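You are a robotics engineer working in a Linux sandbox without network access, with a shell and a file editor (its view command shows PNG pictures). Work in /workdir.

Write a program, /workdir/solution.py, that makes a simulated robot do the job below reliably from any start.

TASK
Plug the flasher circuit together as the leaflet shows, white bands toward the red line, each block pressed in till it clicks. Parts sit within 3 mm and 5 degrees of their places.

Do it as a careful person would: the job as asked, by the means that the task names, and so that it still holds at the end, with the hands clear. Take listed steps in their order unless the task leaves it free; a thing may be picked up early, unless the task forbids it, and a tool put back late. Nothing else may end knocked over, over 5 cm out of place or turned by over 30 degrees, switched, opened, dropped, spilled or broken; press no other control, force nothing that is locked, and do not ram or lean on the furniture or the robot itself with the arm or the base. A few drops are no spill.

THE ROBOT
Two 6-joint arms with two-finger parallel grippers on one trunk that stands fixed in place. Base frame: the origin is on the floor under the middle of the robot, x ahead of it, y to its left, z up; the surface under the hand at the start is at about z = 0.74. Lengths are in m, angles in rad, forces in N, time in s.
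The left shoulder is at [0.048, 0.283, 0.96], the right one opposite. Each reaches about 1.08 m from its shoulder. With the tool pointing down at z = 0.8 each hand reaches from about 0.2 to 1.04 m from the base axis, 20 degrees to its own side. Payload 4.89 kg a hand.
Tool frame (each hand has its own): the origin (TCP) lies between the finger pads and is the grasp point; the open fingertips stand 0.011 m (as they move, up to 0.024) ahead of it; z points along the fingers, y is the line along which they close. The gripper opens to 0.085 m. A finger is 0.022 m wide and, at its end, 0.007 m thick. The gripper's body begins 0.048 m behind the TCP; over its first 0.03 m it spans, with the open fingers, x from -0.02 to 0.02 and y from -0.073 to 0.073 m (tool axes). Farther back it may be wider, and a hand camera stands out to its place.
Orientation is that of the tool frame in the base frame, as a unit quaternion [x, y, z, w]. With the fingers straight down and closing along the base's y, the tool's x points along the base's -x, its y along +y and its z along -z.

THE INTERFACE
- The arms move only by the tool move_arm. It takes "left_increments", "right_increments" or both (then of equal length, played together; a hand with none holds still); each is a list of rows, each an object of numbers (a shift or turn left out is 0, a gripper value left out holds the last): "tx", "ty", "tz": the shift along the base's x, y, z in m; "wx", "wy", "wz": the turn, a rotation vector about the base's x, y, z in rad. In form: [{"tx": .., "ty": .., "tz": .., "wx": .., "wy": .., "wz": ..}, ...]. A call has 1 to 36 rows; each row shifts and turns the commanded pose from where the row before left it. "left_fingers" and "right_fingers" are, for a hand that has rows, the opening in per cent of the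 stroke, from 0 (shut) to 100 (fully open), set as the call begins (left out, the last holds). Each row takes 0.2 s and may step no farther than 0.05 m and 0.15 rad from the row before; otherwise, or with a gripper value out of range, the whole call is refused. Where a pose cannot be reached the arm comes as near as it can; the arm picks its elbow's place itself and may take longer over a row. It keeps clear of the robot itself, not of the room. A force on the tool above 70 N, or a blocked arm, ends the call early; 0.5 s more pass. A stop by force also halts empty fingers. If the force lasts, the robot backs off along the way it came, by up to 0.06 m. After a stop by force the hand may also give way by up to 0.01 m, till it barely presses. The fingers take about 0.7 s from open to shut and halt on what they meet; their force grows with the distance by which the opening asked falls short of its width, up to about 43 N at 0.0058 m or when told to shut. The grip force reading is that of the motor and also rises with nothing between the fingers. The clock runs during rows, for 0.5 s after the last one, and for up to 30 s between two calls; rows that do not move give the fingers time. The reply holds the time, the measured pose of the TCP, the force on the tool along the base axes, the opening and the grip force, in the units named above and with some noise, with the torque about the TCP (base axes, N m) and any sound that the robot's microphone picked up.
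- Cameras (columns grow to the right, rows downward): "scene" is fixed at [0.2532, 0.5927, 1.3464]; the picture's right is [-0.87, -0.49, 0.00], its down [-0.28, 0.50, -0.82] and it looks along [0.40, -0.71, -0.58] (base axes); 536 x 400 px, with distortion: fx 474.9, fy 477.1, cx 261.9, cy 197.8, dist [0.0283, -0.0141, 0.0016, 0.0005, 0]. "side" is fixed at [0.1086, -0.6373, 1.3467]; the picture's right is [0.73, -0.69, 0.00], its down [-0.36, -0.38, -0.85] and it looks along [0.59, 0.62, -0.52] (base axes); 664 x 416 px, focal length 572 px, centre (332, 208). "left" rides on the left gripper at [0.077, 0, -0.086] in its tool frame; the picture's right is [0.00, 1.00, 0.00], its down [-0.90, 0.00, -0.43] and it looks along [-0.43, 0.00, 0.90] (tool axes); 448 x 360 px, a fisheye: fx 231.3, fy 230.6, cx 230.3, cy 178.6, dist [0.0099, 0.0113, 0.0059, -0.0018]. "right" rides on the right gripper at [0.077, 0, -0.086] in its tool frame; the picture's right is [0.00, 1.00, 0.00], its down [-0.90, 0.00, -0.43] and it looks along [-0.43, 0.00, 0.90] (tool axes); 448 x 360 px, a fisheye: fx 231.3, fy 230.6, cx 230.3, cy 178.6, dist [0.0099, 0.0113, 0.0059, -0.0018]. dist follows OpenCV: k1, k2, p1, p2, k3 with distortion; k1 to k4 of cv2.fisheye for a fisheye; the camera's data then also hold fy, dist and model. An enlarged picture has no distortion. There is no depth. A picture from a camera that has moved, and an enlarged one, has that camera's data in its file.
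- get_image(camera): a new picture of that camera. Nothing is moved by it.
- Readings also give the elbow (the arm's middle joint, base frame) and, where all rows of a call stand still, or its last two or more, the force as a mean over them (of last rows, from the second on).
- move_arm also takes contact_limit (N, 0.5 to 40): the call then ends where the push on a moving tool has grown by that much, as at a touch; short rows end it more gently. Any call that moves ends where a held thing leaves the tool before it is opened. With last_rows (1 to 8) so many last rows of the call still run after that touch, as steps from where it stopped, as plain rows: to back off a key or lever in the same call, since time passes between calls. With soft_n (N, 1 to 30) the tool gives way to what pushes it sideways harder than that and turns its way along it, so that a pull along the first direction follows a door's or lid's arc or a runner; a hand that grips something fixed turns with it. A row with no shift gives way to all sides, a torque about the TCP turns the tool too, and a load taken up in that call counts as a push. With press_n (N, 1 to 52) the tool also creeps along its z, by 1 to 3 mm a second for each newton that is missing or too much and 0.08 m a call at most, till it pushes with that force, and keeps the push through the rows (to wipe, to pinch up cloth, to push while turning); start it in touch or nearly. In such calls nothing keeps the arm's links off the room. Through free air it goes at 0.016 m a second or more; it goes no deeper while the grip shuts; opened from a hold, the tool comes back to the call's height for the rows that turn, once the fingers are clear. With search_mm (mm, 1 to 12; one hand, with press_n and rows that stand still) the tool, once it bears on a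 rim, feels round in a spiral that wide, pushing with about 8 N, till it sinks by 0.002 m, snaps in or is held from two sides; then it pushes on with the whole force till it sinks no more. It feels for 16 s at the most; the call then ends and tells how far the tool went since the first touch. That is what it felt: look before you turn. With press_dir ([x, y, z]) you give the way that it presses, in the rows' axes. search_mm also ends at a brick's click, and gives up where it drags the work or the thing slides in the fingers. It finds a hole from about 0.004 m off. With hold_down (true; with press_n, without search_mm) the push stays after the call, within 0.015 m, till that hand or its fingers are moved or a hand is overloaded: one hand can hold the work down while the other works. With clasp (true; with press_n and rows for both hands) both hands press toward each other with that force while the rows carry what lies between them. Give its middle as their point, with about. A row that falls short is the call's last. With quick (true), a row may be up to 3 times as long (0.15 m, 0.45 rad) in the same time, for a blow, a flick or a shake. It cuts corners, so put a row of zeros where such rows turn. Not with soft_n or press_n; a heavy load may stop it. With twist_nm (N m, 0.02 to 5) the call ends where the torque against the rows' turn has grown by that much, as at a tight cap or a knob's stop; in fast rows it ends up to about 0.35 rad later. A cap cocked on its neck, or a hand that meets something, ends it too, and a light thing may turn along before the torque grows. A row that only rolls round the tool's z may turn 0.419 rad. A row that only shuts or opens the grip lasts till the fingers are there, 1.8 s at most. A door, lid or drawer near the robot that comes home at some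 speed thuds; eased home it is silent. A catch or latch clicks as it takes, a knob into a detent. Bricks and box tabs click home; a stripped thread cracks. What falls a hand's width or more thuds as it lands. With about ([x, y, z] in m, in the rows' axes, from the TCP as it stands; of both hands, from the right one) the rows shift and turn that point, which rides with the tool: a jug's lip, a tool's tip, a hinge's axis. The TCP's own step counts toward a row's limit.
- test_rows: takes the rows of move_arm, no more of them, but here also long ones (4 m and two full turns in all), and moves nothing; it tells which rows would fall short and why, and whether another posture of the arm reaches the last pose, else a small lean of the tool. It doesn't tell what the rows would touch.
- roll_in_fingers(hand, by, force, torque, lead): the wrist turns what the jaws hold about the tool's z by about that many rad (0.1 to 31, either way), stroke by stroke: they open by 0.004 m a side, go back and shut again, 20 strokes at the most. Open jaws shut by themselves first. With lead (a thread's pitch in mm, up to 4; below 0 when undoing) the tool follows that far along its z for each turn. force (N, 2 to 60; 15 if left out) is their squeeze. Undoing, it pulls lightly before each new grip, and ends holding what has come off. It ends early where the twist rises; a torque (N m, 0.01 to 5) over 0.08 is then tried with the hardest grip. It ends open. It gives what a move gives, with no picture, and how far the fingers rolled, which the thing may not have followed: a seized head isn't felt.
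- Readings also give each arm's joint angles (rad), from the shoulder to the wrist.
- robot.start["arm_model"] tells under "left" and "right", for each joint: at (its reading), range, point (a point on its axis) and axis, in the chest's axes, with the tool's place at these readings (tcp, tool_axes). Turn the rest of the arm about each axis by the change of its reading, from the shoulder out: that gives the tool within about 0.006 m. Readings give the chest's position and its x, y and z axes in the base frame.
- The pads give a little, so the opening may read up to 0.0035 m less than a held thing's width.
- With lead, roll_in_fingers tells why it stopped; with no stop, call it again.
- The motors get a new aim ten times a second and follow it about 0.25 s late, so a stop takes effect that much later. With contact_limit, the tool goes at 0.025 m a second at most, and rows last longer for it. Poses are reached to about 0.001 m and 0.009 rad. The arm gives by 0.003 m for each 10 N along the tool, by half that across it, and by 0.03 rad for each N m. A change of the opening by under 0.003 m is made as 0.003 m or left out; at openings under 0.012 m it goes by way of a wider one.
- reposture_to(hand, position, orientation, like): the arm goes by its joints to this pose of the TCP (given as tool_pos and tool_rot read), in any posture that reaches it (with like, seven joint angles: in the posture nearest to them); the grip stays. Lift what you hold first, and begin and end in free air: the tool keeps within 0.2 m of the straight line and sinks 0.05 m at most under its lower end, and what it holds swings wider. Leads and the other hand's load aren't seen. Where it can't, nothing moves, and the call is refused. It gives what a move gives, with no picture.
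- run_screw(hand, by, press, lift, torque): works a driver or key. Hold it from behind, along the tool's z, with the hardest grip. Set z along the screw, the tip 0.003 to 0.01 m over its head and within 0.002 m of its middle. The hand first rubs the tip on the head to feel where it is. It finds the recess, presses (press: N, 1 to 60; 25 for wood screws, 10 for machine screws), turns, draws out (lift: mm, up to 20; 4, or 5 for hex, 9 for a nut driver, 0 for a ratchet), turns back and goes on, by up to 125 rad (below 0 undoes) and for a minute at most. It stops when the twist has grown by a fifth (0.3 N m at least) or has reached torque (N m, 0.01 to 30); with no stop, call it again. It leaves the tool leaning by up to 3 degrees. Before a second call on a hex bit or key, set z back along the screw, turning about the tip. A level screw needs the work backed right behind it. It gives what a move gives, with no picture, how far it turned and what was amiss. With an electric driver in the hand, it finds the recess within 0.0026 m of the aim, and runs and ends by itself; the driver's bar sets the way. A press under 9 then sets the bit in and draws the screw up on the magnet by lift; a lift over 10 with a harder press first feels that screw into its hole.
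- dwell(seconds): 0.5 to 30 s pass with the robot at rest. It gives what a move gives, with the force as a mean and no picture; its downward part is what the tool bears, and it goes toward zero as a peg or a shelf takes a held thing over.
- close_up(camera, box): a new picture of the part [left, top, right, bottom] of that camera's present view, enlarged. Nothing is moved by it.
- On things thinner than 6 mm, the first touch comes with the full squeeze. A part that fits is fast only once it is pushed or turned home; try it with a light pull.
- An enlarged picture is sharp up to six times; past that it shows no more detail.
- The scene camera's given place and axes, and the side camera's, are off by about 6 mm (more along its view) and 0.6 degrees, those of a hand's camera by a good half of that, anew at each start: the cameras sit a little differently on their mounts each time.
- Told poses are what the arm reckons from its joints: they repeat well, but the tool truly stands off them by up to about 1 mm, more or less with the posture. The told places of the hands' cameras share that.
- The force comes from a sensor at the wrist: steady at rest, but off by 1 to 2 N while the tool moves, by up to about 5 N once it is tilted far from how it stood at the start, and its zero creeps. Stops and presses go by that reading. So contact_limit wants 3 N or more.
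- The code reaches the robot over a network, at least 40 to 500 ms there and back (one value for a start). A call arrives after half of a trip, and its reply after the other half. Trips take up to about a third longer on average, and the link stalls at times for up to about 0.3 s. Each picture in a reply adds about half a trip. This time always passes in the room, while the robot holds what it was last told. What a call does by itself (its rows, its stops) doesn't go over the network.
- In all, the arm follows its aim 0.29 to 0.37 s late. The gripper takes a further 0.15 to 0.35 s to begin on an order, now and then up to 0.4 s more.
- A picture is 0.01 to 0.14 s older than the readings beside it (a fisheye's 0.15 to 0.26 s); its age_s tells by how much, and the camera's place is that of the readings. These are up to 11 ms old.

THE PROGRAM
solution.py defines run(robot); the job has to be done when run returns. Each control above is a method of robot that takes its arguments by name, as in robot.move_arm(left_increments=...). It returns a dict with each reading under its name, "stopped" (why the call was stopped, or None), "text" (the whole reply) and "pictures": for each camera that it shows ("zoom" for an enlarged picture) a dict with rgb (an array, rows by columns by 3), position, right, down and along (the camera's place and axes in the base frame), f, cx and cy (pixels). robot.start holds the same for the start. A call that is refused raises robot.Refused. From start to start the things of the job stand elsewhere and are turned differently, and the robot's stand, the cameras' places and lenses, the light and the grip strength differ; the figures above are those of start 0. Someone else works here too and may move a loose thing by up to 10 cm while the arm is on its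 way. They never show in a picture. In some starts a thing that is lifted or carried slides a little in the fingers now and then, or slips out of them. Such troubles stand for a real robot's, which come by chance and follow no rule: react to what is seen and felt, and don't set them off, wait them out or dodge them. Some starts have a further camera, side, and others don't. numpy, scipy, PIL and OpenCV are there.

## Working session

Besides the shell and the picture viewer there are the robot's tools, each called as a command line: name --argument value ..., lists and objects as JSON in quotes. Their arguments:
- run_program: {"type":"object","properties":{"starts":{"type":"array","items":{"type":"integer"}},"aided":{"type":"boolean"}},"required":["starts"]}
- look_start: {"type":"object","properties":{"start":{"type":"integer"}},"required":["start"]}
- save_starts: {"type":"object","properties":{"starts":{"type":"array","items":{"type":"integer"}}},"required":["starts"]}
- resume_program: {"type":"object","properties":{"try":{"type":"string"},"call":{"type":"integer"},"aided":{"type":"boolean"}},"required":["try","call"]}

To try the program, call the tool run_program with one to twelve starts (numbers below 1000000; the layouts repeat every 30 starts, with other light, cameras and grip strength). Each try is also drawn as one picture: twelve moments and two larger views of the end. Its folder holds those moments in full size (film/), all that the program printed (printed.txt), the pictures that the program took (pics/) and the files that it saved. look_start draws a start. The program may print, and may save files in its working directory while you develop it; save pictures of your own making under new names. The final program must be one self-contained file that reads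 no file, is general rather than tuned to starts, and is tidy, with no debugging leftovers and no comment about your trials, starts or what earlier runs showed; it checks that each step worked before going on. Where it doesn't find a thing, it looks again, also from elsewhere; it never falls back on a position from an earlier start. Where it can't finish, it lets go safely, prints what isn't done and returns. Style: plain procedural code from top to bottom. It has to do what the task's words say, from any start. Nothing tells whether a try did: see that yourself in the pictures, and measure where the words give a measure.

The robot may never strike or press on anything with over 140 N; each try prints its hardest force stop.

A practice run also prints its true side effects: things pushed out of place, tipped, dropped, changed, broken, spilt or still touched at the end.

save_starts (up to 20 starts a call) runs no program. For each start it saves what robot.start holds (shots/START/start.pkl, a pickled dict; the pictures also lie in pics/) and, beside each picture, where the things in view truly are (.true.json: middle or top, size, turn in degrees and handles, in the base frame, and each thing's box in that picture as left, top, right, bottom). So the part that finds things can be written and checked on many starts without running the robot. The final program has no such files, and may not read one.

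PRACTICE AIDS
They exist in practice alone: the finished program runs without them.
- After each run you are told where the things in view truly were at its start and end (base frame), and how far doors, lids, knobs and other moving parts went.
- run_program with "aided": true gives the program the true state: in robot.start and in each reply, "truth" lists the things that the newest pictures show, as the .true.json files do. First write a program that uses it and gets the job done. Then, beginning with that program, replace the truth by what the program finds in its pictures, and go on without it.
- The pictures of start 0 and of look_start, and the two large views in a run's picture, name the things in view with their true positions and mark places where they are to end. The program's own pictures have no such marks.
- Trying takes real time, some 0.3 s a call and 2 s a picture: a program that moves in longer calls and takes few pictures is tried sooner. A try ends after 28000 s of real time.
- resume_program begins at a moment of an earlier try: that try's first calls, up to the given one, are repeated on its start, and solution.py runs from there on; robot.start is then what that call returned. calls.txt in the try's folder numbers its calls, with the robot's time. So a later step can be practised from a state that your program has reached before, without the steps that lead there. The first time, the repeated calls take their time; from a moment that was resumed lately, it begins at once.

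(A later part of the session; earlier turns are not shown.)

View /workdir/runs/012_start3/film.png

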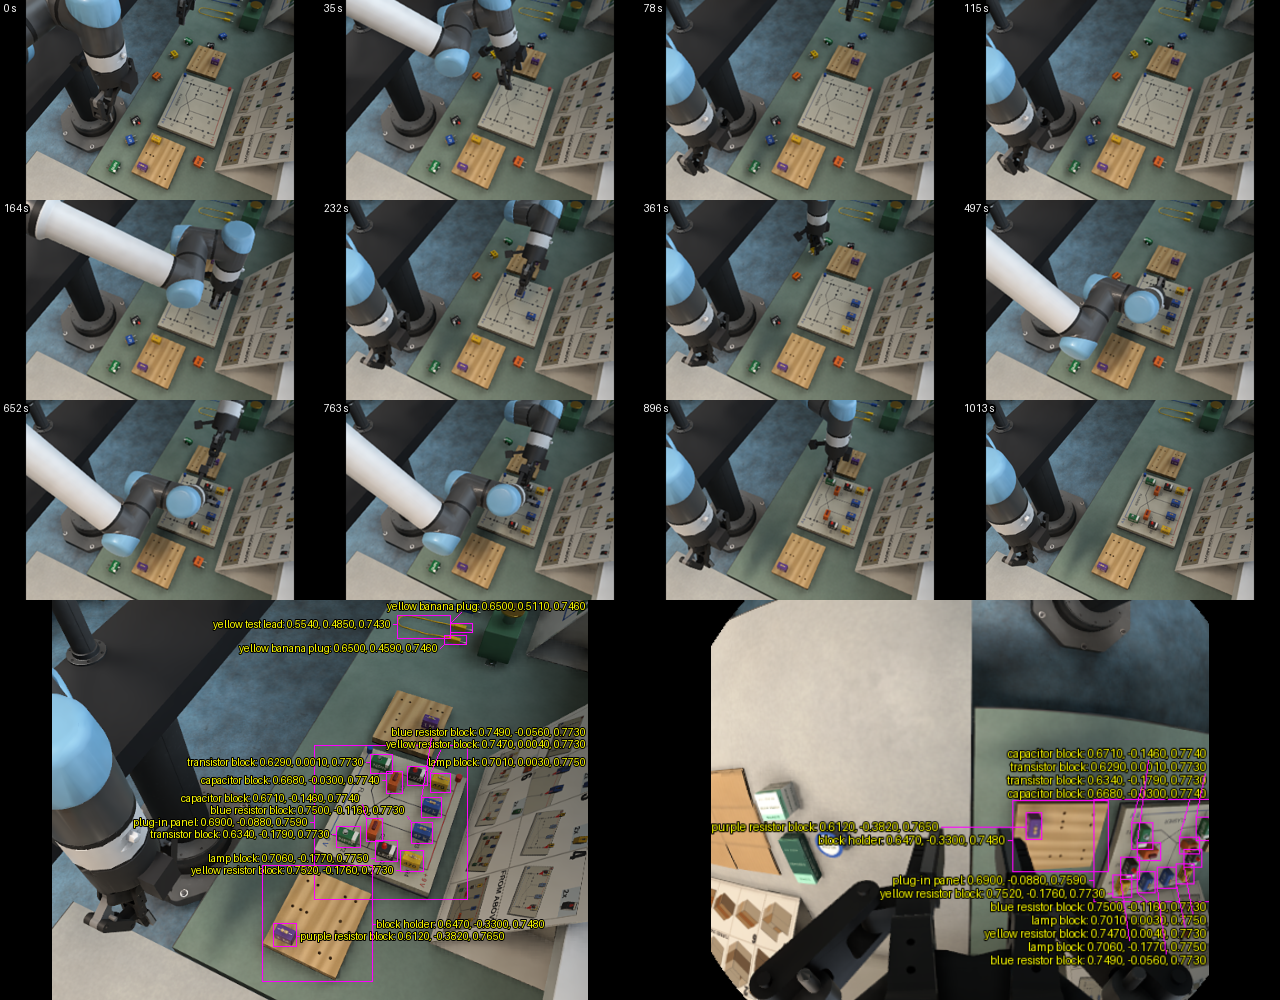

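```bash
cd /workdir; grep -v "identify.*ok\|panel True" runs/012_start3/trace.txt | cut -c1-170 | head -150
```

```text
[18 24] calibrate left True [690.7, -88.1, 764.1] -88.72
[31 48] calibrate right True [690.6, -87.9, 763.6] -88.47
[43 67]  fit#4 identify lamp left NO [4.97, 25.71, 0.23, 0.88, 0.01] [5.0, 5.0] [885.0, 59.0, 756.0] up [1.0, 0.0, -0.0]
[44 67]  fit#5 identify lamp left NO [18.01, 18.93, 0.23, 0.99, 0.33] [18.0, 14.0] [883.0, 115.0, 756.0] up [-1.0, 0.0, 0.0]
[65 95]  fit#13 identify yellow right NO [-2.92, 20.35, 0.26, 0.14, 0.54] [-3.0, -9.0] [905.0, -282.0, 756.0] up [-1.0, -0.0, -0.0]
[66 95]  fit#14 identify yellow right NO [3.29, 35.07, 0.5, 0.08, -1.0] [3.0, 3.0] [889.0, -184.0, 764.0] up [0.0, 0.0, 1.0]
[73 104] survey ['blue', 'blue', 'capacitor', 'capacitor', 'lamp', 'lamp', 'purple', 'purple', 'transistor', 'transistor', 'yellow', 'yellow'] 2
[78 110]  fit#17 identify yellow left NO [5.75, 17.62, 0.25, 0.6, 0.29] [6.0, 2.0] [649.0, 469.0, 749.0] up [0.0, -1.0, -0.0]
[78 110] GRASP ('blue', 'left', 'ends', [0.0, 0.0, 18.5], 44.0)
[82 118]  fit#18 pick_up blue left ok [76.35, 63.51, 0.97, 1.0, 0.94] [130.0, 76.0] d [-0.4, 1.0, -0.4] [-0.6, -0.1, 0.1]
[91 136]  fit#19 measure_held blue left ok [47.89, 41.69, 0.86, 1.0, 0.6] [48.0, 38.0] hold [-1.2, -0.7, 20.5] [-0.0, 1.9, 0.0]
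[98 147]  fit#20 hand_over blue right ok [30.16, 39.42, 0.85, 0.77, -1.0] [30.0] d [-0.1, -0.4, -0.2] [-0.0, -0.0, -0.1]
[104 156]  fit#21 measure_held blue left ok [32.54, 32.9, 0.97, 1.0, 0.64] [33.0, 7.0] hold [1.0, -1.1, 16.0] [-0.0, -0.3, 0.0]
[109 166]  fit#22 measure_held blue right ok [47.54, 46.03, 0.8, 0.98, -1.0] [48.0] hold [0.9, -0.3, 16.4] [-0.0, -0.3, 0.0]
[112 167]  fit#23 measure_held blue right ok [47.86, 45.82, 0.8, 1.0, -1.0] [48.0] hold [0.8, -0.2, 16.5] [-0.0, -0.3, 0.0]
[115 169]   move right {'press_n': 22.0, 'press_dir': [0.0, 0.0, -1.0]} [0.7527, -0.1161, 0.7911] [-3.2, 0.2, 21.2] 0.018 heard snap None
[115 172] PRESS True [1.0, 0.3, -0.8]
[119 177]  fit#24 is_seated blue right ok [48.4, 48.16, 0.81, 0.96, -1.0] [48.0] d [-0.4, -0.3, -0.2] [0.0, 0.0, 0.2]
[119 177] PLUG True ['R3']
[124 181]  fit#26 identify blue right NO [-9.03, 17.18, 0.22, 0.34, -1.0] [-9.0, -9.0] [388.0, -194.0, 764.0] up [0.0, -0.0, 1.0]
[124 181] GRASP ('blue', 'right', 'ends', [0.0, 0.0, 18.5], 44.0)
[128 190]  fit#27 pick_up blue right ok [60.62, 48.94, 0.75, 0.97, 0.93] [124.0, 70.0] d [-0.1, 0.4, -0.1] [-0.3, 0.0, 0.3]
[137 208]  fit#28 measure_held blue right ok [47.35, 43.77, 0.9, 0.95, 0.36] [47.0, 33.0] hold [-0.4, 0.2, 19.7] [0.0, 2.2, 0.0]
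[144 220]  fit#29 hand_over blue left ok [33.96, 44.21, 0.81, 0.81, -1.0] [34.0] d [1.3, -2.1, 0.4] [-0.0, 0.0, -0.1]
[150 228]  fit#30 measure_held blue right ok [37.3, 45.37, 0.91, 1.0, 0.53] [37.0, 6.0] hold [0.7, 1.3, 17.7] [0.0, 0.2, 0.0]
[155 238]  fit#31 measure_held blue left ok [44.33, 42.76, 0.73, 0.99, -1.0] [44.0] hold [-0.1, -0.2, 17.8] [0.0, 0.2, 0.0]
[158 240]  fit#32 measure_held blue left ok [44.09, 42.39, 0.73, 1.0, -1.0] [44.0] hold [-0.2, -0.2, 17.9] [0.0, 0.2, 0.0]
[160 240]   move left {'contact_limit': 8.0} [0.7493, -0.057, 0.8036] [0.1, 0.9, 0.6] 0.018 heard None stopped in row 2 (left hand): the force on the tool changed by as m
[160 241] PRESS False [-0.1, 0.0, 9.9]
[166 252]  fit#33 measure_held blue right ok [57.87, 50.4, 0.83, 0.58, 0.87] [58.0, 15.0] hold [0.6, 1.3, 16.9] [-0.0, 0.2, -0.0]
[171 262]  fit#34 measure_held blue left ok [44.76, 43.15, 0.74, 0.99, -1.0] [45.0] hold [-0.2, -0.3, 18.1] [0.0, 0.2, 0.0]
[174 264]  fit#35 measure_held blue left ok [43.55, 41.92, 0.72, 0.99, -1.0] [44.0] hold [-0.2, -0.2, 18.0] [-0.0, 0.2, 0.0]
[177 266]  fit#36 measure_held blue left ok [43.31, 41.72, 0.71, 0.99, -1.0] [43.0] hold [-0.2, -0.2, 18.0] [-0.0, 0.2, 0.0]
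[179 266]   move left {'contact_limit': 8.0} [0.7495, -0.0563, 0.8025] [-0.3, 0.4, -0.1] 0.018 heard None stopped in row 3 (left hand): the force on the tool changed by a
[180 267]   move left {'press_n': 22.0, 'press_dir': [0.0, 0.0, -1.0], 'search_mm': 4.0} [0.7494, -0.0559, 0.793] [2.1, -0.8, -0.3] 0.018 heard snap stopped in row 8 (lef
[180 275] PRESS True [0.5, 0.8, -0.8]
[184 279]  fit#37 is_seated blue left ok [48.65, 49.81, 0.81, 0.94, -1.0] [49.0] d [0.3, 0.4, -0.1] [-0.0, -0.0, 0.7]
[184 279] PLUG True ['R3', 'R2']
[189 288] GRASP ('yellow', 'right', 'top', [0.0, 0.0, 17.5], 30.0)
[193 294]  fit#39 pick_up yellow right ok [59.33, 63.12, 0.91, 0.94, -1.0] [99.0] d [-0.1, 0.2, -0.2] [0.1, 0.4, 0.2]
[203 313]  fit#40 measure_held yellow left ok [64.99, 55.33, 0.9, 0.76, 0.87] [65.0, 10.0] hold [-0.2, -1.3, 16.0] [0.0, -0.8, 0.0]
[208 323]  fit#41 measure_held yellow right ok [39.97, 45.96, 0.77, 0.77, -1.0] [40.0] hold [-0.6, -0.1, 17.8] [0.0, -0.8, 0.0]
[211 325]  fit#42 measure_held yellow right ok [40.15, 45.47, 0.78, 0.78, -1.0] [40.0] hold [-0.9, -0.2, 18.1] [0.0, -0.8, 0.0]
[214 327]   move right {'press_n': 22.0, 'press_dir': [0.0, 0.0, -1.0]} [0.7523, -0.1765, 0.7926] [-2.9, -0.1, 20.9] 0.018 heard snap None
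[214 329] PRESS True [0.9, 0.1, -0.7]
[218 334]  fit#43 is_seated yellow right ok [58.23, 58.57, 0.91, 1.0, -1.0] [58.0] d [-0.4, -0.3, 0.2] [0.0, -0.0, 0.2]
[218 334] PLUG True ['R3', 'R2', 'R4']
[224 342]  fit#45 identify blue left NO [3.44, 0.2, 0.01, 0.15, 0.81] [3.0, 2.0] [445.0, 156.0, 756.0] up [-1.0, -0.0, -0.0]
[225 342]  fit#46 identify blue left NO [-12.08, 12.62, 0.16, 0.35, -1.0] [-12.0, -12.0] [391.0, -1.0, 764.0] up [-0.0, -0.0, 1.0]
[225 342] GRASP ('yellow', 'left', 'ends', [0.0, 0.0, 18.5], 44.0)
[229 353]  fit#47 pick_up yellow left ok [68.36, 56.05, 0.77, 0.69, 0.95] [140.0, 69.0] d [-0.2, -0.7, -0.1] [0.4, 0.1, -0.4]
[238 370]  fit#48 measure_held yellow left ok [56.74, 38.96, 0.71, 0.74, 0.89] [57.0, 41.0] hold [-1.3, -0.4, 20.1] [-0.0, 3.1, 0.0]
[245 382]  fit#49 hand_over yellow right ok [26.56, 36.4, 0.71, 0.77, -1.0] [27.0] d [0.3, -0.8, 0.1] [0.0, 0.0, 0.1]
[251 390]  fit#50 measure_held yellow left ok [65.54, 52.31, 0.86, 0.77, 0.89] [66.0, 14.0] hold [-1.3, -0.9, 18.7] [-0.0, -0.6, -0.0]
[256 400]  fit#51 measure_held yellow right ok [39.31, 44.0, 0.75, 0.8, -1.0] [39.0] hold [-1.7, 0.1, 20.5] [0.0, -0.6, -0.0]
[259 402]  fit#52 measure_held yellow right ok [42.25, 46.94, 0.8, 0.8, -1.0] [42.0] hold [-1.8, 0.1, 20.6] [0.0, -0.6, -0.0]
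[262 404]  fit#53 measure_held yellow right ok [43.77, 48.34, 0.83, 0.8, -1.0] [44.0] hold [-1.8, 0.1, 20.7] [0.0, -0.6, -0.0]
[265 406]   move right {'press_n': 22.0, 'press_dir': [0.0, 0.0, -1.0]} [0.7462, 0.0035, 0.7954] [-3.2, -1.0, 22.3] 0.018 heard snap None
[265 408] PRESS True [0.8, 0.8, -0.6]
[269 413]  fit#54 is_seated yellow right ok [58.84, 59.21, 0.92, 1.0, -1.0] [59.0] d [-0.4, -0.5, 0.0] [0.0, -0.0, 0.5]
[269 413] PLUG True ['R3', 'R2', 'R4', 'R1']
[274 422] GRASP ('lamp', 'left', 'ends', [0.0, 0.0, 18.5], 44.0)
[278 432]  fit#56 pick_up lamp left ok [98.48, 67.0, 0.79, 0.83, 0.95] [187.0, 82.0] d [0.0, 0.1, 0.0] [0.0, 0.0, 0.3]
[287 447]  fit#57 measure_held lamp left ok [73.54, 51.41, 0.77, -1.0, 0.88] [74.0, 60.0] hold [-0.7, -0.6, 19.5] [-0.0, 3.2, 0.0]
[294 458]  fit#58 hand_over lamp right ok [73.98, 54.18, 0.72, 1.0, -1.0] [74.0] d [0.0, -1.5, -0.0] [0.0, -0.0, 0.1]
[300 466]  fit#59 measure_held lamp left ok [64.74, 55.07, 0.87, -1.0, 0.85] [65.0, 62.0] hold [0.2, -1.1, 18.2] [-0.0, -0.4, -0.0]
[305 481]  fit#60 measure_held lamp right ok [96.52, 64.31, 0.81, 1.0, -1.0] [97.0, 52.0] hold [-0.8, -0.1, 20.1] [0.0, -0.4, -0.0]
[308 483]  fit#61 measure_held lamp right ok [97.8, 64.9, 0.83, 1.0, -1.0] [98.0, 48.0] hold [-1.3, -0.1, 20.7] [0.0, -0.4, -0.0]
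[311 485]  fit#62 measure_held lamp right ok [98.1, 65.2, 0.83, 1.0, -1.0] [98.0, 48.0] hold [-1.3, -0.1, 20.8] [0.0, -0.4, -0.0]
[313 485]   move right {'contact_limit': 8.0} [0.7025, 0.0026, 0.8063] [-0.7, 0.9, 1.4] 0.018 heard None stopped in row 2 (right hand): the force on the tool changed by a
[313 486] PRESS False [-0.2, -0.0, 10.6]
[319 502]  fit#63 measure_held lamp left ok [63.35, 53.96, 0.87, -1.0, 0.84] [63.0, 60.0] hold [-0.5, -0.8, 18.5] [0.0, -0.4, -0.0]
[324 516]  fit#64 measure_held lamp right ok [95.17, 62.62, 0.79, 1.0, -1.0] [95.0, 47.0] hold [-0.7, 0.2, 19.9] [0.0, -0.4, -0.0]
[327 518]  fit#65 measure_held lamp right ok [96.74, 63.49, 0.82, 1.0, -1.0] [97.0, 51.0] hold [-1.1, 0.3, 20.6] [0.0, -0.4, -0.0]
[330 519]  fit#66 measure_held lamp right ok [97.29, 64.39, 0.82, 1.0, -1.0] [97.0, 42.0] hold [-1.1, 0.3, 20.5] [0.0, -0.4, -0.0]
[333 521]  fit#67 measure_held lamp right ok [96.85, 63.95, 0.82, 1.0, -1.0] [97.0, 45.0] hold [-1.1, 0.3, 20.5] [0.0, -0.4, -0.1]
[336 523]  fit#68 measure_held lamp right ok [97.58, 64.33, 0.83, 1.0, -1.0] [98.0, 39.0] hold [-1.1, 0.3, 20.5] [0.1, -0.4, -0.1]
[338 523]   move right {'contact_limit': 8.0} [0.703, 0.003, 0.8069] [-0.1, 0.8, 0.6] 0.018 heard None stopped in row 2 (right hand): the force on the tool changed by as 
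[339 524]   move right {'press_n': 22.0, 'press_dir': [0.0, 0.0, -1.0], 'search_mm': 4.0} [0.7013, 0.0025, 0.795] [0.3, 0.3, 1.6] 0.018 heard snap stopped in row 8 (right
[339 529] PRESS True [-1.6, -0.8, -0.5]
[343 533]  fit#69 is_seated lamp right ok [102.88, 73.13, 0.84, 1.0, -1.0] [103.0, 29.0] d [-0.9, -0.2, -0.0] [0.0, 0.1, -0.4]
[343 533] PLUG True ['R3', 'R2', 'R4', 'R1', 'D1']
[348 541]  fit#71 identify blue right NO [-10.62, 17.42, 0.22, 0.28, -1.0] [-11.0, -12.0] [374.0, -136.0, 764.0] up [-0.0, -0.0, 1.0]
[349 541]  fit#72 identify blue right NO [-6.54, 20.24, 0.3, 0.19, -1.0] [-7.0, -7.0] [437.0, -127.0, 764.0] up [0.0, 0.0, 1.0]
[349 541] GRASP ('lamp', 'right', 'ends', [0.0, 0.0, 18.5], 44.0)
[353 550]  fit#73 pick_up lamp right ok [96.56, 62.6, 0.74, 1.0, 0.9] [176.0, 78.0] d [0.1, 1.0, 0.4] [-0.1, -0.0, 0.4]
[362 567]  fit#74 measure_held lamp right ok [71.47, 49.5, 0.74, -1.0, 0.75] [71.0, 57.0] hold [-0.4, -0.3, 18.6] [-0.0, 1.3, -0.0]
[368 578]  fit#75 hand_over lamp left ok [69.43, 54.72, 0.73, 1.0, -1.0] [69.0] d [-0.1, -3.2, -0.2] [0.1, 0.0, -0.1]
[374 586]  fit#76 measure_held lamp right ok [71.19, 54.94, 0.87, -1.0, 0.92] [71.0, 63.0] hold [-0.6, 1.8, 18.5] [-0.0, 0.5, 0.0]
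[379 596]  fit#77 measure_held lamp left ok [72.39, 46.03, 0.61, 0.84, -1.0] [72.0, 6.0] hold [0.0, -0.6, 20.9] [-0.0, 0.5, 0.0]
[382 598]  fit#78 measure_held lamp left ok [86.67, 58.43, 0.77, 0.9, -1.0] [87.0, 13.0] hold [-1.2, -0.5, 23.1] [-0.0, 0.5, 0.0]
[385 600]   move left {'press_n': 22.0, 'press_dir': [0.0, 0.0, -1.0]} [0.7057, -0.1777, 0.7982] [-2.3, 4.2, 21.6] 0.018 heard snap None
[385 602] PRESS True [0.6, 0.2, -0.8]
[389 607]  fit#79 is_seated lamp left ok [92.9, 64.5, 0.76, 0.93, -1.0] [93.0, 20.0] d [0.0, 0.6, 0.3] [0.0, 0.1, -0.6]
[389 607] PLUG True ['R3', 'R2', 'R4', 'R1', 'D1', 'D2']
[394 618] GRASP ('capacitor', 'right', 'ends', [0.0, 0.0, 18.5], 44.0)
[398 624]  fit#81 pick_up capacitor right ok [87.03, 55.44, 0.87, 0.94, 0.95] [174.0, 85.0] d [-0.1, 0.3, -0.2] [-0.3, -0.0, 0.1]
[407 641]  fit#82 measure_held capacitor right ok [66.64, 39.91, 0.9, 1.0, 0.39] [67.0, 58.0] hold [-0.9, 0.2, 19.8] [0.0, 2.2, -0.0]
[414 653]  fit#83 hand_over capacitor left ok [21.38, 36.72, 0.85, 0.64, -1.0] [21.0] d [0.8, -1.9, 0.2] [-0.0, -0.0, -0.1]
[420 661]  fit#84 measure_held capacitor right ok [33.07, 39.94, 0.8, 0.93, 0.52] [33.0, 6.0] hold [1.2, 0.6, 17.4] [0.0, 0.0, -0.0]
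[425 673]  fit#85 measure_held capacitor left ok [65.23, 42.43, 0.78, 0.99, -1.0] [65.0] hold [0.4, -0.3, 20.4] [0.0, 0.0, 0.0]
[428 675]  fit#86 measure_held capacitor left ok [66.13, 43.33, 0.8, 1.0, -1.0] [66.0] hold [0.1, -0.3, 20.8] [0.0, 0.0, 0.0]
[431 676]  fit#87 measure_held capacitor left ok [64.56, 43.59, 0.8, 1.0, -1.0] [65.0] hold [0.1, -0.4, 20.8] [0.0, 0.0, 0.0]
[433 676]   move left {'contact_limit': 8.0} [0.6688, -0.0304, 0.806] [-0.5, -0.2, 1.0] 0.018 heard None stopped in row 2 (left hand): the force on the tool changed by as
[433 678] PRESS False [0.2, 1.0, 9.4]
[439 691]  fit#88 measure_held capacitor right ok [64.4, 51.83, 0.86, 0.72, 0.92] [64.0, 17.0] hold [1.0, 1.0, 19.5] [-0.0, -1.1, 0.0]
[444 702]  fit#89 measure_held capacitor left ok [66.13, 43.39, 0.81, 1.0, -1.0] [66.0] hold [0.4, -0.3, 20.6] [0.0, -1.1, 0.0]
[447 704]  fit#90 measure_held capacitor left ok [65.5, 43.58, 0.82, 0.99, -1.0] [65.0] hold [0.3, -0.3, 20.8] [0.0, -1.1, 0.0]
[449 704]   move left {'contact_limit': 8.0} [0.669, -0.0314, 0.8076] [0.5, -0.5, 0.6] 0.018 heard None stopped in row 2 (left hand): the force on the tool changed by as 
[450 706]   move left {'press_n': 22.0, 'press_dir': [0.0, 0.0, -1.0], 'search_mm': 4.0} [0.6678, -0.0288, 0.7957] [-0.6, -0.9, 1.5] 0.018 heard snap stopped in row 8 (le
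[450 711] PRESS True [-0.8, 1.9, -0.9]
[454 715]  fit#91 is_seated capacitor left ok [73.71, 50.19, 0.89, 1.0, -1.0] [74.0] d [1.0, 0.5, 0.1] [0.0, -0.0, -0.5]
[454 715] PLUG True ['R3', 'R2', 'R4', 'R1', 'D1', 'D2', 'C1']
[459 724] GRASP ('capacitor', 'right', 'ends', [0.0, 0.0, 18.5], 44.0)
[463 730]  fit#93 pick_up capacitor right ok [70.63, 58.54, 0.92, 0.64, 0.54] [153.0, 79.0] d [-0.1, 0.4, -0.3] [-1.0, -0.1, 0.2]
[472 747]  fit#94 measure_held capacitor right ok [67.37, 40.57, 0.91, 1.0, 0.42] [67.0, 50.0] hold [-0.8, 0.3, 19.3] [-0.0, 2.7, 0.0]
[479 759]  fit#95 hand_over capacitor left ok [22.6, 36.74, 0.81, 0.79, -1.0] [23.0] d [0.5, -0.9, -0.3] [0.0, -0.0, -0.1]
[485 767]  fit#96 measure_held capacitor right ok [29.78, 32.98, 0.97, 1.0, 0.47] [30.0, 7.0] hold [1.0, 1.5, 17.0] [-0.0, 0.7, -0.0]
[490 778]  fit#97 measure_held capacitor left ok [42.17, 38.19, 0.69, 0.87, -1.0] [42.0] hold [1.7, -0.0, 20.0] [-0.0, 0.7, -0.0]
[493 780]  fit#98 measure_held capacitor left ok [48.35, 42.09, 0.77, 0.87, -1.0] [48.0] hold [1.0, -0.1, 21.5] [-0.0, 0.7, -0.0]
[496 782]  fit#99 measure_held capacitor left ok [46.9, 42.48, 0.78, 0.88, -1.0] [47.0] hold [0.8, -0.2, 21.7] [-0.0, 0.7, -0.0]
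[499 784]   move left {'press_n': 22.0, 'press_dir': [0.0, 0.0, -1.0]} [0.671, -0.148, 0.7965] [-3.4, 0.2, 21.8] 0.018 heard snap None
[499 786] PRESS True [0.3, -1.2, -1.2]
[503 791]  fit#100 is_seated capacitor left ok [64.31, 51.85, 0.9, 0.94, -1.0] [64.0] d [0.6, 0.4, -0.4] [0.0, -0.1, -0.4]
[503 791] PLUG True ['R3', 'R2', 'R4', 'R1', 'D1', 'D2', 'C1', 'C2']
[509 800]  fit#102 identify blue right NO [-8.85, 15.98, 0.2, 0.38, -1.0] [-9.0, -9.0] [387.0, -274.0, 764.0] up [-0.0, 0.0, 1.0]
[510 800]  fit#103 identify blue right NO [-16.32, 6.68, 0.09, 0.37, -1.0] [-16.0, -16.0] [403.0, -285.0, 764.0] up [0.0, -0.0, 1.0]
[510 800] GRASP ('transistor', 'right', 'ends', [0.0, 0.0, 18.5], 50.0)
[514 810]  fit#104 pick_up transistor right ok [94.57, 67.77, 0.74, 0.47, 0.97] [195.0, 125.0] d [-0.1, 1.3, 0.5] [0.1, 0.3, 0.0]
[523 826]  fit#105 measure_held transistor right ok [78.41, 50.2, 0.6, 0.78, 0.76] [78.0, 61.0] hold [6.0, 0.4, 24.4] [-0.0, 0.8, 0.0]
[529 837]  fit#106 hand_over transistor left ok [57.53, 66.83, 0.86, 0.22, -1.0] [58.0] d [0.9, 0.7, 0.1] [0.0, 0.1, -0.0]
[535 846]  fit#107 measure_held transistor right ok [67.77, 46.91, 0.78, 0.17, 0.91] [68.0, 55.0] hold [0.6, 1.2, 17.0] [0.0, 0.1, 0.0]
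[540 856]  fit#108 measure_held transistor left ok [71.25, 67.81, 0.78, 0.77, -1.0] [71.0, 22.0] hold [-0.0, -0.4, 17.9] [-0.0, 0.1, 0.0]
[543 857]  fit#109 measure_held transistor left ok [71.3, 68.45, 0.78, 0.75, -1.0] [71.0, 30.0] hold [-0.5, -0.4, 18.3] [-0.0, 0.1, 0.0]
[546 859]  fit#110 measure_held transistor left ok [69.82, 67.24, 0.76, 0.75, -1.0] [70.0, 30.0] hold [-1.3, -0.3, 19.0] [-0.0, 0.1, 0.0]
[549 860]  fit#111 measure_held transistor left ok [70.2, 67.41, 0.76, 0.76, -1.0] [70.0, 28.0] hold [-1.4, -0.3, 19.1] [-0.0, 0.1, 0.0]
[551 860]   move left {'contact_limit': 8.0} [0.6276, -0.0001, 0.8051] [-0.4, -0.6, 0.9] 0.018 heard None stopped in row 2 (left hand): the force on the tool changed by a
[551 862] PRESS False [0.2, -0.1, 10.2]
[557 873]  fit#112 measure_held transistor right ok [75.74, 56.81, 0.79, 0.25, 0.91] [76.0, 47.0] hold [0.6, 1.3, 17.3] [0.0, -0.1, 0.0]
[562 884]  fit#113 measure_held transistor left ok [70.32, 67.21, 0.76, 0.77, -1.0] [70.0, 19.0] hold [0.0, -0.4, 17.8] [-0.0, -0.1, 0.0]
[565 885]  fit#114 measure_held transistor left ok [69.52, 67.26, 0.76, 0.74, -1.0] [70.0, 32.0] hold [-1.3, -0.3, 19.1] [-0.0, -0.1, 0.0]
[568 887]  fit#115 measure_held transistor left ok [69.66, 66.9, 0.76, 0.76, -1.0] [70.0, 30.0] hold [-1.4, -0.3, 19.1] [-0.0, -0.1, 0.0]
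[570 887]   move left {'contact_limit': 8.0} [0.6277, 0.0003, 0.8053] [0.2, -0.7, 1.1] 0.018 heard None stopped in row 2 (left hand): the force on the tool changed by as 
[571 888]   move left {'press_n': 22.0, 'press_dir': [0.0, 0.0, -1.0], 'search_mm': 4.0} [0.6295, 0.0002, 0.7934] [0.5, -0.5, 1.5] 0.018 heard snap stopped in row 8 (left
[571 893] PRESS True [2.0, 0.3, -1.4]
[575 897]  fit#116 is_seated transistor left ok [57.51, 67.69, 0.78, 0.32, -1.0] [58.0, 7.0] d [0.5, 0.4, 0.2] [-0.0, 0.1, -1.0]
[575 897] PLUG True ['R3', 'R2', 'R4', 'R1', 'D1', 'D2', 'C1', 'C2', 'T1']
[580 901]  fit#118 identify blue left NO [-11.14, 11.91, 0.15, 0.44, 0.07] [-11.0, -11.0] [408.0, 80.0, 764.0] up [0.0, 0.0, 1.0]
[580 901] GRASP ('transistor', 'left', 'ends', [0.0, 0.0, 18.5], 50.0)
[584 913]  fit#119 pick_up transistor left ok [113.1, 96.95, 0.87, 0.82, 0.92] [177.0, 63.0] d [-0.1, 0.7, -1.6] [0.2, -1.2, -0.0]
```

```bash
cd /workdir && grep -v "identify\|panel True\|pick_up.*ok\|hand_over.*ok" runs/012_start0/trace.txt | sed -e 's/\[[0-9., -]*\] \[[0-9., -]*\] hold/hold/' -e "s/'press_dir': \[0.0, 0.0, -1.0\]//" | cut -c1-130; grep "panel True" runs/012_start3/trace.txt | cut -c1-70 | head -32; head -30 runs/012_start0/calls.txt | cut -c1-150; ls runs/012_start0/pics/*.png | wc -l
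```

```text
[18 29] calibrate left True [674.1, 20.5, 763.8] -90.19
[31 56] calibrate right True [674.0, 20.8, 764.5] -90.1
[70 120] survey ['blue', 'blue', 'capacitor', 'capacitor', 'lamp', 'lamp', 'purple', 'purple', 'transistor', 'transistor', 'yellow
[74 127] GRASP ('blue', 'left', 'ends', [0.0, 0.0, 18.5], 44.0)
[87 152]  fit#15 measure_held blue left ok hold [-0.1, -0.1, 19.3] [0.0, 3.2, -0.0]
[100 174]  fit#17 measure_held blue left ok hold [-0.2, -1.7, 17.6] [-0.0, -0.1, 0.0]
[105 185]  fit#18 measure_held blue right ok hold [-0.4, 0.3, 19.1] [0.0, -0.1, -0.0]
[108 187]  fit#19 measure_held blue right ok hold [-0.5, 0.3, 19.2] [0.0, -0.1, -0.0]
[111 190]  fit#20 measure_held blue right ok hold [-0.4, 0.3, 19.2] [0.0, -0.1, -0.0]
[114 193]   move right {'press_n': 22.0, } [0.7335, -0.0098, 0.7946] [-3.4, -2.3, 23.1] 0.0179 heard snap None
[114 195] PRESS True [0.5, 0.6, -0.6]
[118 201]  fit#21 is_seated blue right ok [40.45, 41.77, 0.86, 0.79, -1.0] [40.0] d [-0.2, -0.5, -0.0] [-0.0, 0.1, -0.2]
[118 201] PLUG True ['R3']
[123 206] GRASP ('blue', 'right', 'ends', [0.0, 0.0, 18.5], 44.0)
[136 232]  fit#25 measure_held blue right ok hold [-1.4, 0.4, 18.5] [0.0, 0.5, -0.0]
[148 252]  fit#27 measure_held blue right ok hold [0.7, 1.5, 16.5] [0.0, -0.0, 0.0]
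[153 263]  fit#28 measure_held blue left ok hold [0.2, 0.1, 17.6] [0.0, -0.0, -0.0]
[156 266]  fit#29 measure_held blue left ok hold [0.0, 0.2, 17.8] [0.0, -0.0, -0.0]
[159 268]   move left {'press_n': 22.0, } [0.7345, 0.0499, 0.7927] [-4.9, 7.0, 21.1] 0.0179 heard snap None
[159 271] PRESS True [0.8, 0.5, -0.7]
[163 276]  fit#30 is_seated blue left ok [53.08, 56.23, 0.81, 0.96, -1.0] [53.0] d [0.4, 0.6, -0.1] [0.0, -0.0, -0.5]
[163 276] PLUG True ['R3', 'R2']
[168 286] GRASP ('yellow', 'right', 'top', [0.0, 0.0, 17.5], 30.0)
[182 314]  fit#33 measure_held yellow left ok hold [-0.2, -1.4, 17.5] [0.0, 1.5, -0.0]
[187 325]  fit#34 measure_held yellow right ok hold [-0.6, 0.3, 17.7] [0.0, 1.5, -0.0]
[190 327]  fit#35 measure_held yellow right ok hold [-0.5, 0.3, 17.6] [0.0, 1.6, -0.0]
[193 330]   move right {'press_n': 22.0, } [0.7326, -0.0702, 0.7934] [-3.3, -0.9, 23.3] 0.0179 heard snap None
[193 332] PRESS True [0.5, 0.4, 0.0]
[197 338]  fit#36 is_seated yellow right ok [51.49, 48.85, 0.9, 0.98, -1.0] [51.0] d [0.3, 0.5, -0.1] [-0.0, -0.0, 0.4]
[197 338] PLUG True ['R3', 'R2', 'R4']
[203 349] GRASP ('yellow', 'left', 'ends', [0.0, 0.0, 18.5], 44.0)
[217 378]  fit#39 measure_held yellow left ok hold [-1.3, 0.2, 20.0] [0.0, 2.0, -0.0]
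[230 400]  fit#41 measure_held yellow left ok hold [0.6, -1.4, 17.2] [0.0, 0.0, -0.0]
[235 411]  fit#42 measure_held yellow right ok hold [0.1, -0.0, 17.5] [-0.0, 0.0, 0.0]
[238 414]  fit#43 measure_held yellow right ok hold [0.1, 0.0, 17.6] [-0.0, 0.0, 0.0]
[241 416]   move right {'press_n': 22.0, } [0.7346, 0.1098, 0.7934] [-1.4, -1.1, 21.7] 0.0179 heard snap None
[241 419] PRESS True [0.6, -0.1, -0.3]
[245 424]  fit#44 is_seated yellow right ok [51.42, 47.49, 0.94, 0.98, -1.0] [51.0] d [-0.4, -0.3, -0.2] [-0.0, 0.1, 0.1]
[245 424] PLUG True ['R3', 'R2', 'R4', 'R1']
[249 429] GRASP ('lamp', 'right', 'ends', [0.0, 0.0, 18.5], 44.0)
[262 455]  fit#47 measure_held lamp right ok hold [-0.3, 0.4, 18.7] [0.0, 2.2, -0.0]
[275 477]  fit#49 measure_held lamp right ok hold [-0.1, 0.2, 16.6] [-0.0, -0.1, -0.0]
[280 488]  fit#50 measure_held lamp left ok hold [-0.9, -0.0, 18.2] [-0.0, -0.0, 0.0]
[283 491]  fit#51 measure_held lamp left ok hold [-1.1, 0.0, 18.5] [-0.0, -0.0, -0.0]
[286 494]   move left {'press_n': 22.0, } [0.6875, 0.1105, 0.7935] [-3.0, 4.4, 20.6] 0.0179 heard snap None
[286 496] PRESS True [0.9, 0.7, -0.6]
[290 501]  fit#52 is_seated lamp left ok [95.73, 70.11, 0.74, 0.99, -1.0] [96.0, 21.0] d [0.3, 0.7, 0.2] [0.0, 0.1, 0.0]
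[290 501] PLUG True ['R3', 'R2', 'R4', 'R1', 'D1']
[297 511] GRASP ('lamp', 'right', 'ends', [0.0, 0.0, 18.5], 44.0)
[310 540]  fit#57 measure_held lamp right ok hold [-0.1, 0.4, 18.3] [-0.0, 0.6, 0.0]
[322 560]  fit#59 measure_held lamp right ok hold [-0.1, 1.1, 16.7] [0.0, 0.1, -0.0]
[327 571]  fit#60 measure_held lamp left ok hold [-0.2, -0.5, 17.5] [-0.0, 0.1, 0.0]
[330 574]  fit#61 measure_held lamp left ok hold [-0.4, 0.1, 17.6] [-0.0, 0.1, -0.0]
[333 576]   move left {'press_n': 22.0, } [0.6873, -0.0699, 0.7929] [-3.2, 5.7, 22.2] 0.0179 heard snap None
[333 579] PRESS True [0.9, 0.8, -0.3]
[337 584]  fit#62 is_seated lamp left ok [98.06, 71.24, 0.77, 0.96, -1.0] [98.0, 23.0] d [0.3, 0.5, -0.2] [0.0, 0.1, -0.7]
[337 584] PLUG True ['R3', 'R2', 'R4', 'R1', 'D1', 'D2']
[342 594] GRASP ('capacitor', 'right', 'ends', [0.0, 0.0, 18.5], 44.0)
[355 619]  fit#65 measure_held capacitor right ok hold [0.2, 0.2, 18.4] [0.0, 0.5, -0.0]
[367 639]  fit#67 measure_held capacitor right ok hold [-1.0, 0.2, 16.7] [0.0, 0.1, 0.0]
[372 652]  fit#68 measure_held capacitor left ok hold [-1.9, 0.1, 18.5] [-0.0, 0.1, -0.0]
[375 654]  fit#69 measure_held capacitor left ok hold [-2.0, 0.1, 18.7] [-0.0, 0.1, -0.0]
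[378 657]  fit#70 measure_held capacitor left ok hold [-2.1, 0.1, 18.8] [-0.0, 0.1, -0.0]
[381 660]   move left {'press_n': 22.0, } [0.654, 0.0799, 0.7934] [-4.2, 0.3, 22.2] 0.0179 heard snap None
[381 662] PRESS True [0.8, -0.6, -0.6]
[385 667]  fit#71 is_seated capacitor left ok [84.28, 65.67, 0.93, 1.0, -1.0] [84.0] d [0.2, 0.4, -0.3] [0.0, -0.0, 0.1]
[385 667] PLUG True ['R3', 'R2', 'R4', 'R1', 'D1', 'D2', 'C1']
[389 673] GRASP ('capacitor', 'left', 'ends', [0.0, 0.0, 18.5], 44.0)
[402 699]  fit#74 measure_held capacitor left ok hold [-0.7, 0.2, 19.5] [-0.0, 1.9, 0.0]
[415 721]  fit#76 measure_held capacitor left ok hold [-0.1, -1.3, 16.6] [0.0, 0.1, -0.0]
[420 733]  fit#77 measure_held capacitor right ok hold [-0.5, 0.1, 17.4] [-0.0, 0.1, -0.0]
[423 736]  fit#78 measure_held capacitor right ok hold [-0.7, 0.2, 17.7] [-0.0, 0.1, -0.0]
[426 739]   move right {'press_n': 22.0, } [0.6532, -0.0378, 0.7926] [-7.7, -0.7, 22.0] 0.0179 heard snap None
[426 741] PRESS True [-0.3, 0.4, -1.4]
[430 746]  fit#79 is_seated capacitor right ok [72.02, 46.99, 0.93, 0.98, -1.0] [72.0] d [-0.2, -0.5, -0.4] [-0.0, 0.1, -0.1]
[430 746] PLUG True ['R3', 'R2', 'R4', 'R1', 'D1', 'D2', 'C1', 'C2']
[434 752] GRASP ('transistor', 'right', 'ends', [0.0, 0.0, 18.5], 50.0)
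[447 782]  fit#82 measure_held transistor right ok hold [-0.5, 0.4, 19.5] [0.0, -0.5, -0.0]
[459 803]  fit#84 measure_held transistor right ok hold [0.2, 1.0, 16.5] [0.0, -0.5, 0.0]
[464 814]  fit#85 measure_held transistor left ok hold [0.2, 0.0, 17.1] [0.0, -0.5, 0.0]
[467 816]  fit#86 measure_held transistor left ok hold [-0.7, 0.0, 17.9] [0.0, -0.5, -0.0]
[470 819]  fit#87 measure_held transistor left ok hold [-1.1, -0.0, 18.3] [0.0, -0.5, 0.0]
[473 822]  fit#88 measure_held transistor left ok hold [-1.3, -0.1, 18.5] [0.0, -0.5, 0.0]
[475 822]   move left {'contact_limit': 8.0} [0.6146, 0.1095, 0.8042] [0.1, 0.2, 1.1] 0.0179 heard None stopped in row 2 (left han
[475 824] PRESS False [0.4, -0.7, 9.9]
[481 836]  fit#89 measure_held transistor right ok hold [0.8, 0.2, 15.8] [0.0, -0.5, 0.0]
[486 847]  fit#90 measure_held transistor left ok hold [2.8, 0.6, 18.2] [0.0, -0.5, -0.0]
[489 850]  fit#91 measure_held transistor left ok hold [0.3, 0.2, 20.5] [0.0, -0.5, -0.0]
[492 852]  fit#92 measure_held transistor left ok hold [0.1, 0.1, 20.8] [0.0, -0.5, -0.0]
[495 855]  fit#93 measure_held transistor left ok hold [-0.8, -0.0, 21.7] [0.0, -0.5, -0.0]
[498 857]  fit#94 measure_held transistor left ok hold [-1.1, -0.1, 22.1] [0.0, -0.5, -0.0]
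[501 860]  fit#95 measure_held transistor left ok hold [-1.2, -0.0, 22.1] [0.0, -0.5, 0.0]
[502 860] LINE_UP False [0.0179, 0.0517] [[0.4, 0.0, 0.4], [0.3, 0.7, 0.2]]
[507 871]  fit#96 measure_held transistor right ok hold [0.8, 0.5, 24.6] [0.0, -1.5, 0.0]
[512 883]  fit#97 measure_held transistor left ok hold [3.0, 0.6, 26.7] [0.0, -1.5, -0.0]
[515 885]  fit#98 measure_held transistor left ok hold [2.9, 0.7, 27.0] [0.0, -1.5, -0.0]
[517 885]   move left {'contact_limit': 8.0} [0.6194, 0.1095, 0.8173] [-0.1, 0.4, 0.9] 0.0179 heard None stopped in row 1 (left ha
[518 888]   move left {'press_n': 22.0, , 'search_mm': 4.0} [0.6172, 0.1108, 0.8053] [-0.4, 0.7, 2.2] 0.0179 heard snap stopped in
[518 893] PRESS True [-1.3, 1.5, 2.7]
[522 898]  fit#99 is_seated transistor left ok [58.83, 65.55, 0.84, 0.34, -1.0] [59.0, 15.0] d [0.9, 0.4, 0.4] [0.0, 0.0, -0.1]
[522 898] PLUG True ['R3', 'R2', 'R4', 'R1', 'D1', 'D2', 'C1', 'C2', 'T1']
[527 902] GRASP ('transistor', 'left', 'ends', [0.0, 0.0, 18.5], 50.0)
[540 933]  fit#103 measure_held transistor left ok hold [-0.7, 0.1, 18.9] [-0.0, 1.1, 0.0]
[552 953]  fit#105 measure_held transistor left ok hold [0.1, -1.3, 17.6] [-0.0, -0.2, 0.0]
[557 968]  fit#106 measure_held transistor right ok hold [-0.2, 0.2, 18.1] [0.0, -0.3, -0.0]
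[560 971]  fit#107 measure_held transistor right ok hold [-0.1, 0.3, 18.0] [0.0, -0.3, -0.0]
[563 973]  fit#108 measure_held transistor right ok hold [-0.3, 0.2, 18.2] [-0.0, -0.3, -0.0]
[566 976]  fit#109 measure_held transistor right ok hold [-0.2, 0.3, 18.1] [-0.0, -0.3, -0.0]
[569 978]  fit#110 measure_held transistor right ok hold [-0.2, 0.3, 18.2] [-0.0, -0.3, -0.0]
[572 981]  fit#111 measure_held transistor right ok hold [-0.2, 0.3, 18.0] [0.0, -0.3, -0.0]
[575 984]   move right {'press_n': 22.0, } [0.615, -0.0694, 0.7934] [-9.5, -5.2, 23.3] 0.0179 heard snap None
[575 986] PRESS True [-0.4, -0.4, -0.9]
[579 992]  fit#112 is_seated transistor right ok [71.1, 66.86, 0.85, 0.69, -1.0] [71.0, 20.0] d [-0.2, -0.1, -0.1] [0.0, 0.1, -0.1
[579 992] PLUG True ['R3', 'R2', 'R4', 'R1', 'D1', 'D2', 'C1', 'C2', 'T1', 'T2']
[6 6] find_panel True [691.0, -93.2, 764.0]
[110 166]  panel True 234 242 [690.0, -88.5, 763.2] -88.47
[113 167]  panel True 208 216 [690.0, -88.2, 763.3] -88.48
[156 238]  panel True 216 221 [690.0, -88.5, 763.7] -88.76
[159 240]  panel True 208 218 [690.1, -88.5, 763.8] -88.75
[172 262]  panel True 209 220 [689.9, -88.5, 764.0] -88.78
[175 264]  panel True 204 213 [689.9, -88.2, 763.8] -88.74
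[178 266]  panel True 203 214 [690.2, -88.3, 763.8] -88.74
[209 323]  panel True 204 214 [689.9, -88.2, 763.2] -88.47
[212 325]  panel True 162 176 [689.8, -88.3, 763.2] -88.48
[257 400]  panel True 210 219 [689.2, -88.7, 763.3] -88.52
[260 402]  panel True 182 196 [689.4, -88.5, 763.3] -88.5
[263 404]  panel True 184 200 [689.5, -88.5, 763.3] -88.52
[306 481]  panel True 190 207 [689.9, -87.6, 763.2] -88.45
[309 483]  panel True 169 195 [690.1, -87.5, 763.0] -88.48
[312 485]  panel True 164 182 [689.9, -87.6, 762.9] -88.48
[325 516]  panel True 189 206 [689.9, -87.4, 763.2] -88.49
[328 518]  panel True 175 195 [690.0, -87.5, 763.0] -88.49
[331 519]  panel True 166 181 [689.8, -87.4, 763.1] -88.48
[334 521]  panel True 175 195 [690.1, -87.5, 763.1] -88.47
[337 523]  panel True 172 193 [690.2, -87.5, 763.0] -88.5
[380 596]  panel True 193 215 [690.2, -88.7, 763.7] -88.71
[383 598]  panel True 173 194 [690.6, -88.7, 763.9] -88.72
[426 673]  panel True 184 190 [690.1, -88.4, 763.7] -88.81
[429 675]  panel True 167 172 [690.2, -88.3, 763.9] -88.81
[432 676]  panel True 178 183 [690.2, -88.4, 763.8] -88.78
[445 702]  panel True 189 194 [690.3, -88.6, 763.8] -88.79
[448 704]  panel True 169 173 [690.1, -88.4, 763.8] -88.8
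[491 778]  panel True 174 180 [689.4, -88.1, 763.8] -88.81
[494 780]  panel True 173 178 [689.7, -88.3, 763.7] -88.8
[497 782]  panel True 175 180 [689.4, -88.3, 764.0] -88.81
[541 856]  panel True 145 158 [688.8, -89.2, 764.0] -88.75
1 0.2 s get_image
2 0.6 s get_image
3 3.3 s move_arm
4 4.7 s move_arm
5 7.4 s move_arm
6 7.7 s get_image
7 11.0 s move_arm
8 11.3 s close_up
9 13.4 s move_arm
10 13.7 s close_up
11 17.5 s move_arm
12 17.8 s close_up
13 21.8 s move_arm
14 22.1 s close_up
15 26.0 s move_arm
16 26.3 s close_up
17 28.9 s move_arm
18 29.2 s close_up
19 33.7 s move_arm
20 38.2 s move_arm
21 38.5 s close_up
22 40.5 s move_arm
23 40.8 s close_up
24 44.6 s move_arm
25 44.9 s close_up
26 49.0 s move_arm
27 49.2 s close_up
28 53.1 s move_arm
29 53.4 s close_up
30 56.0 s move_arm
190
```

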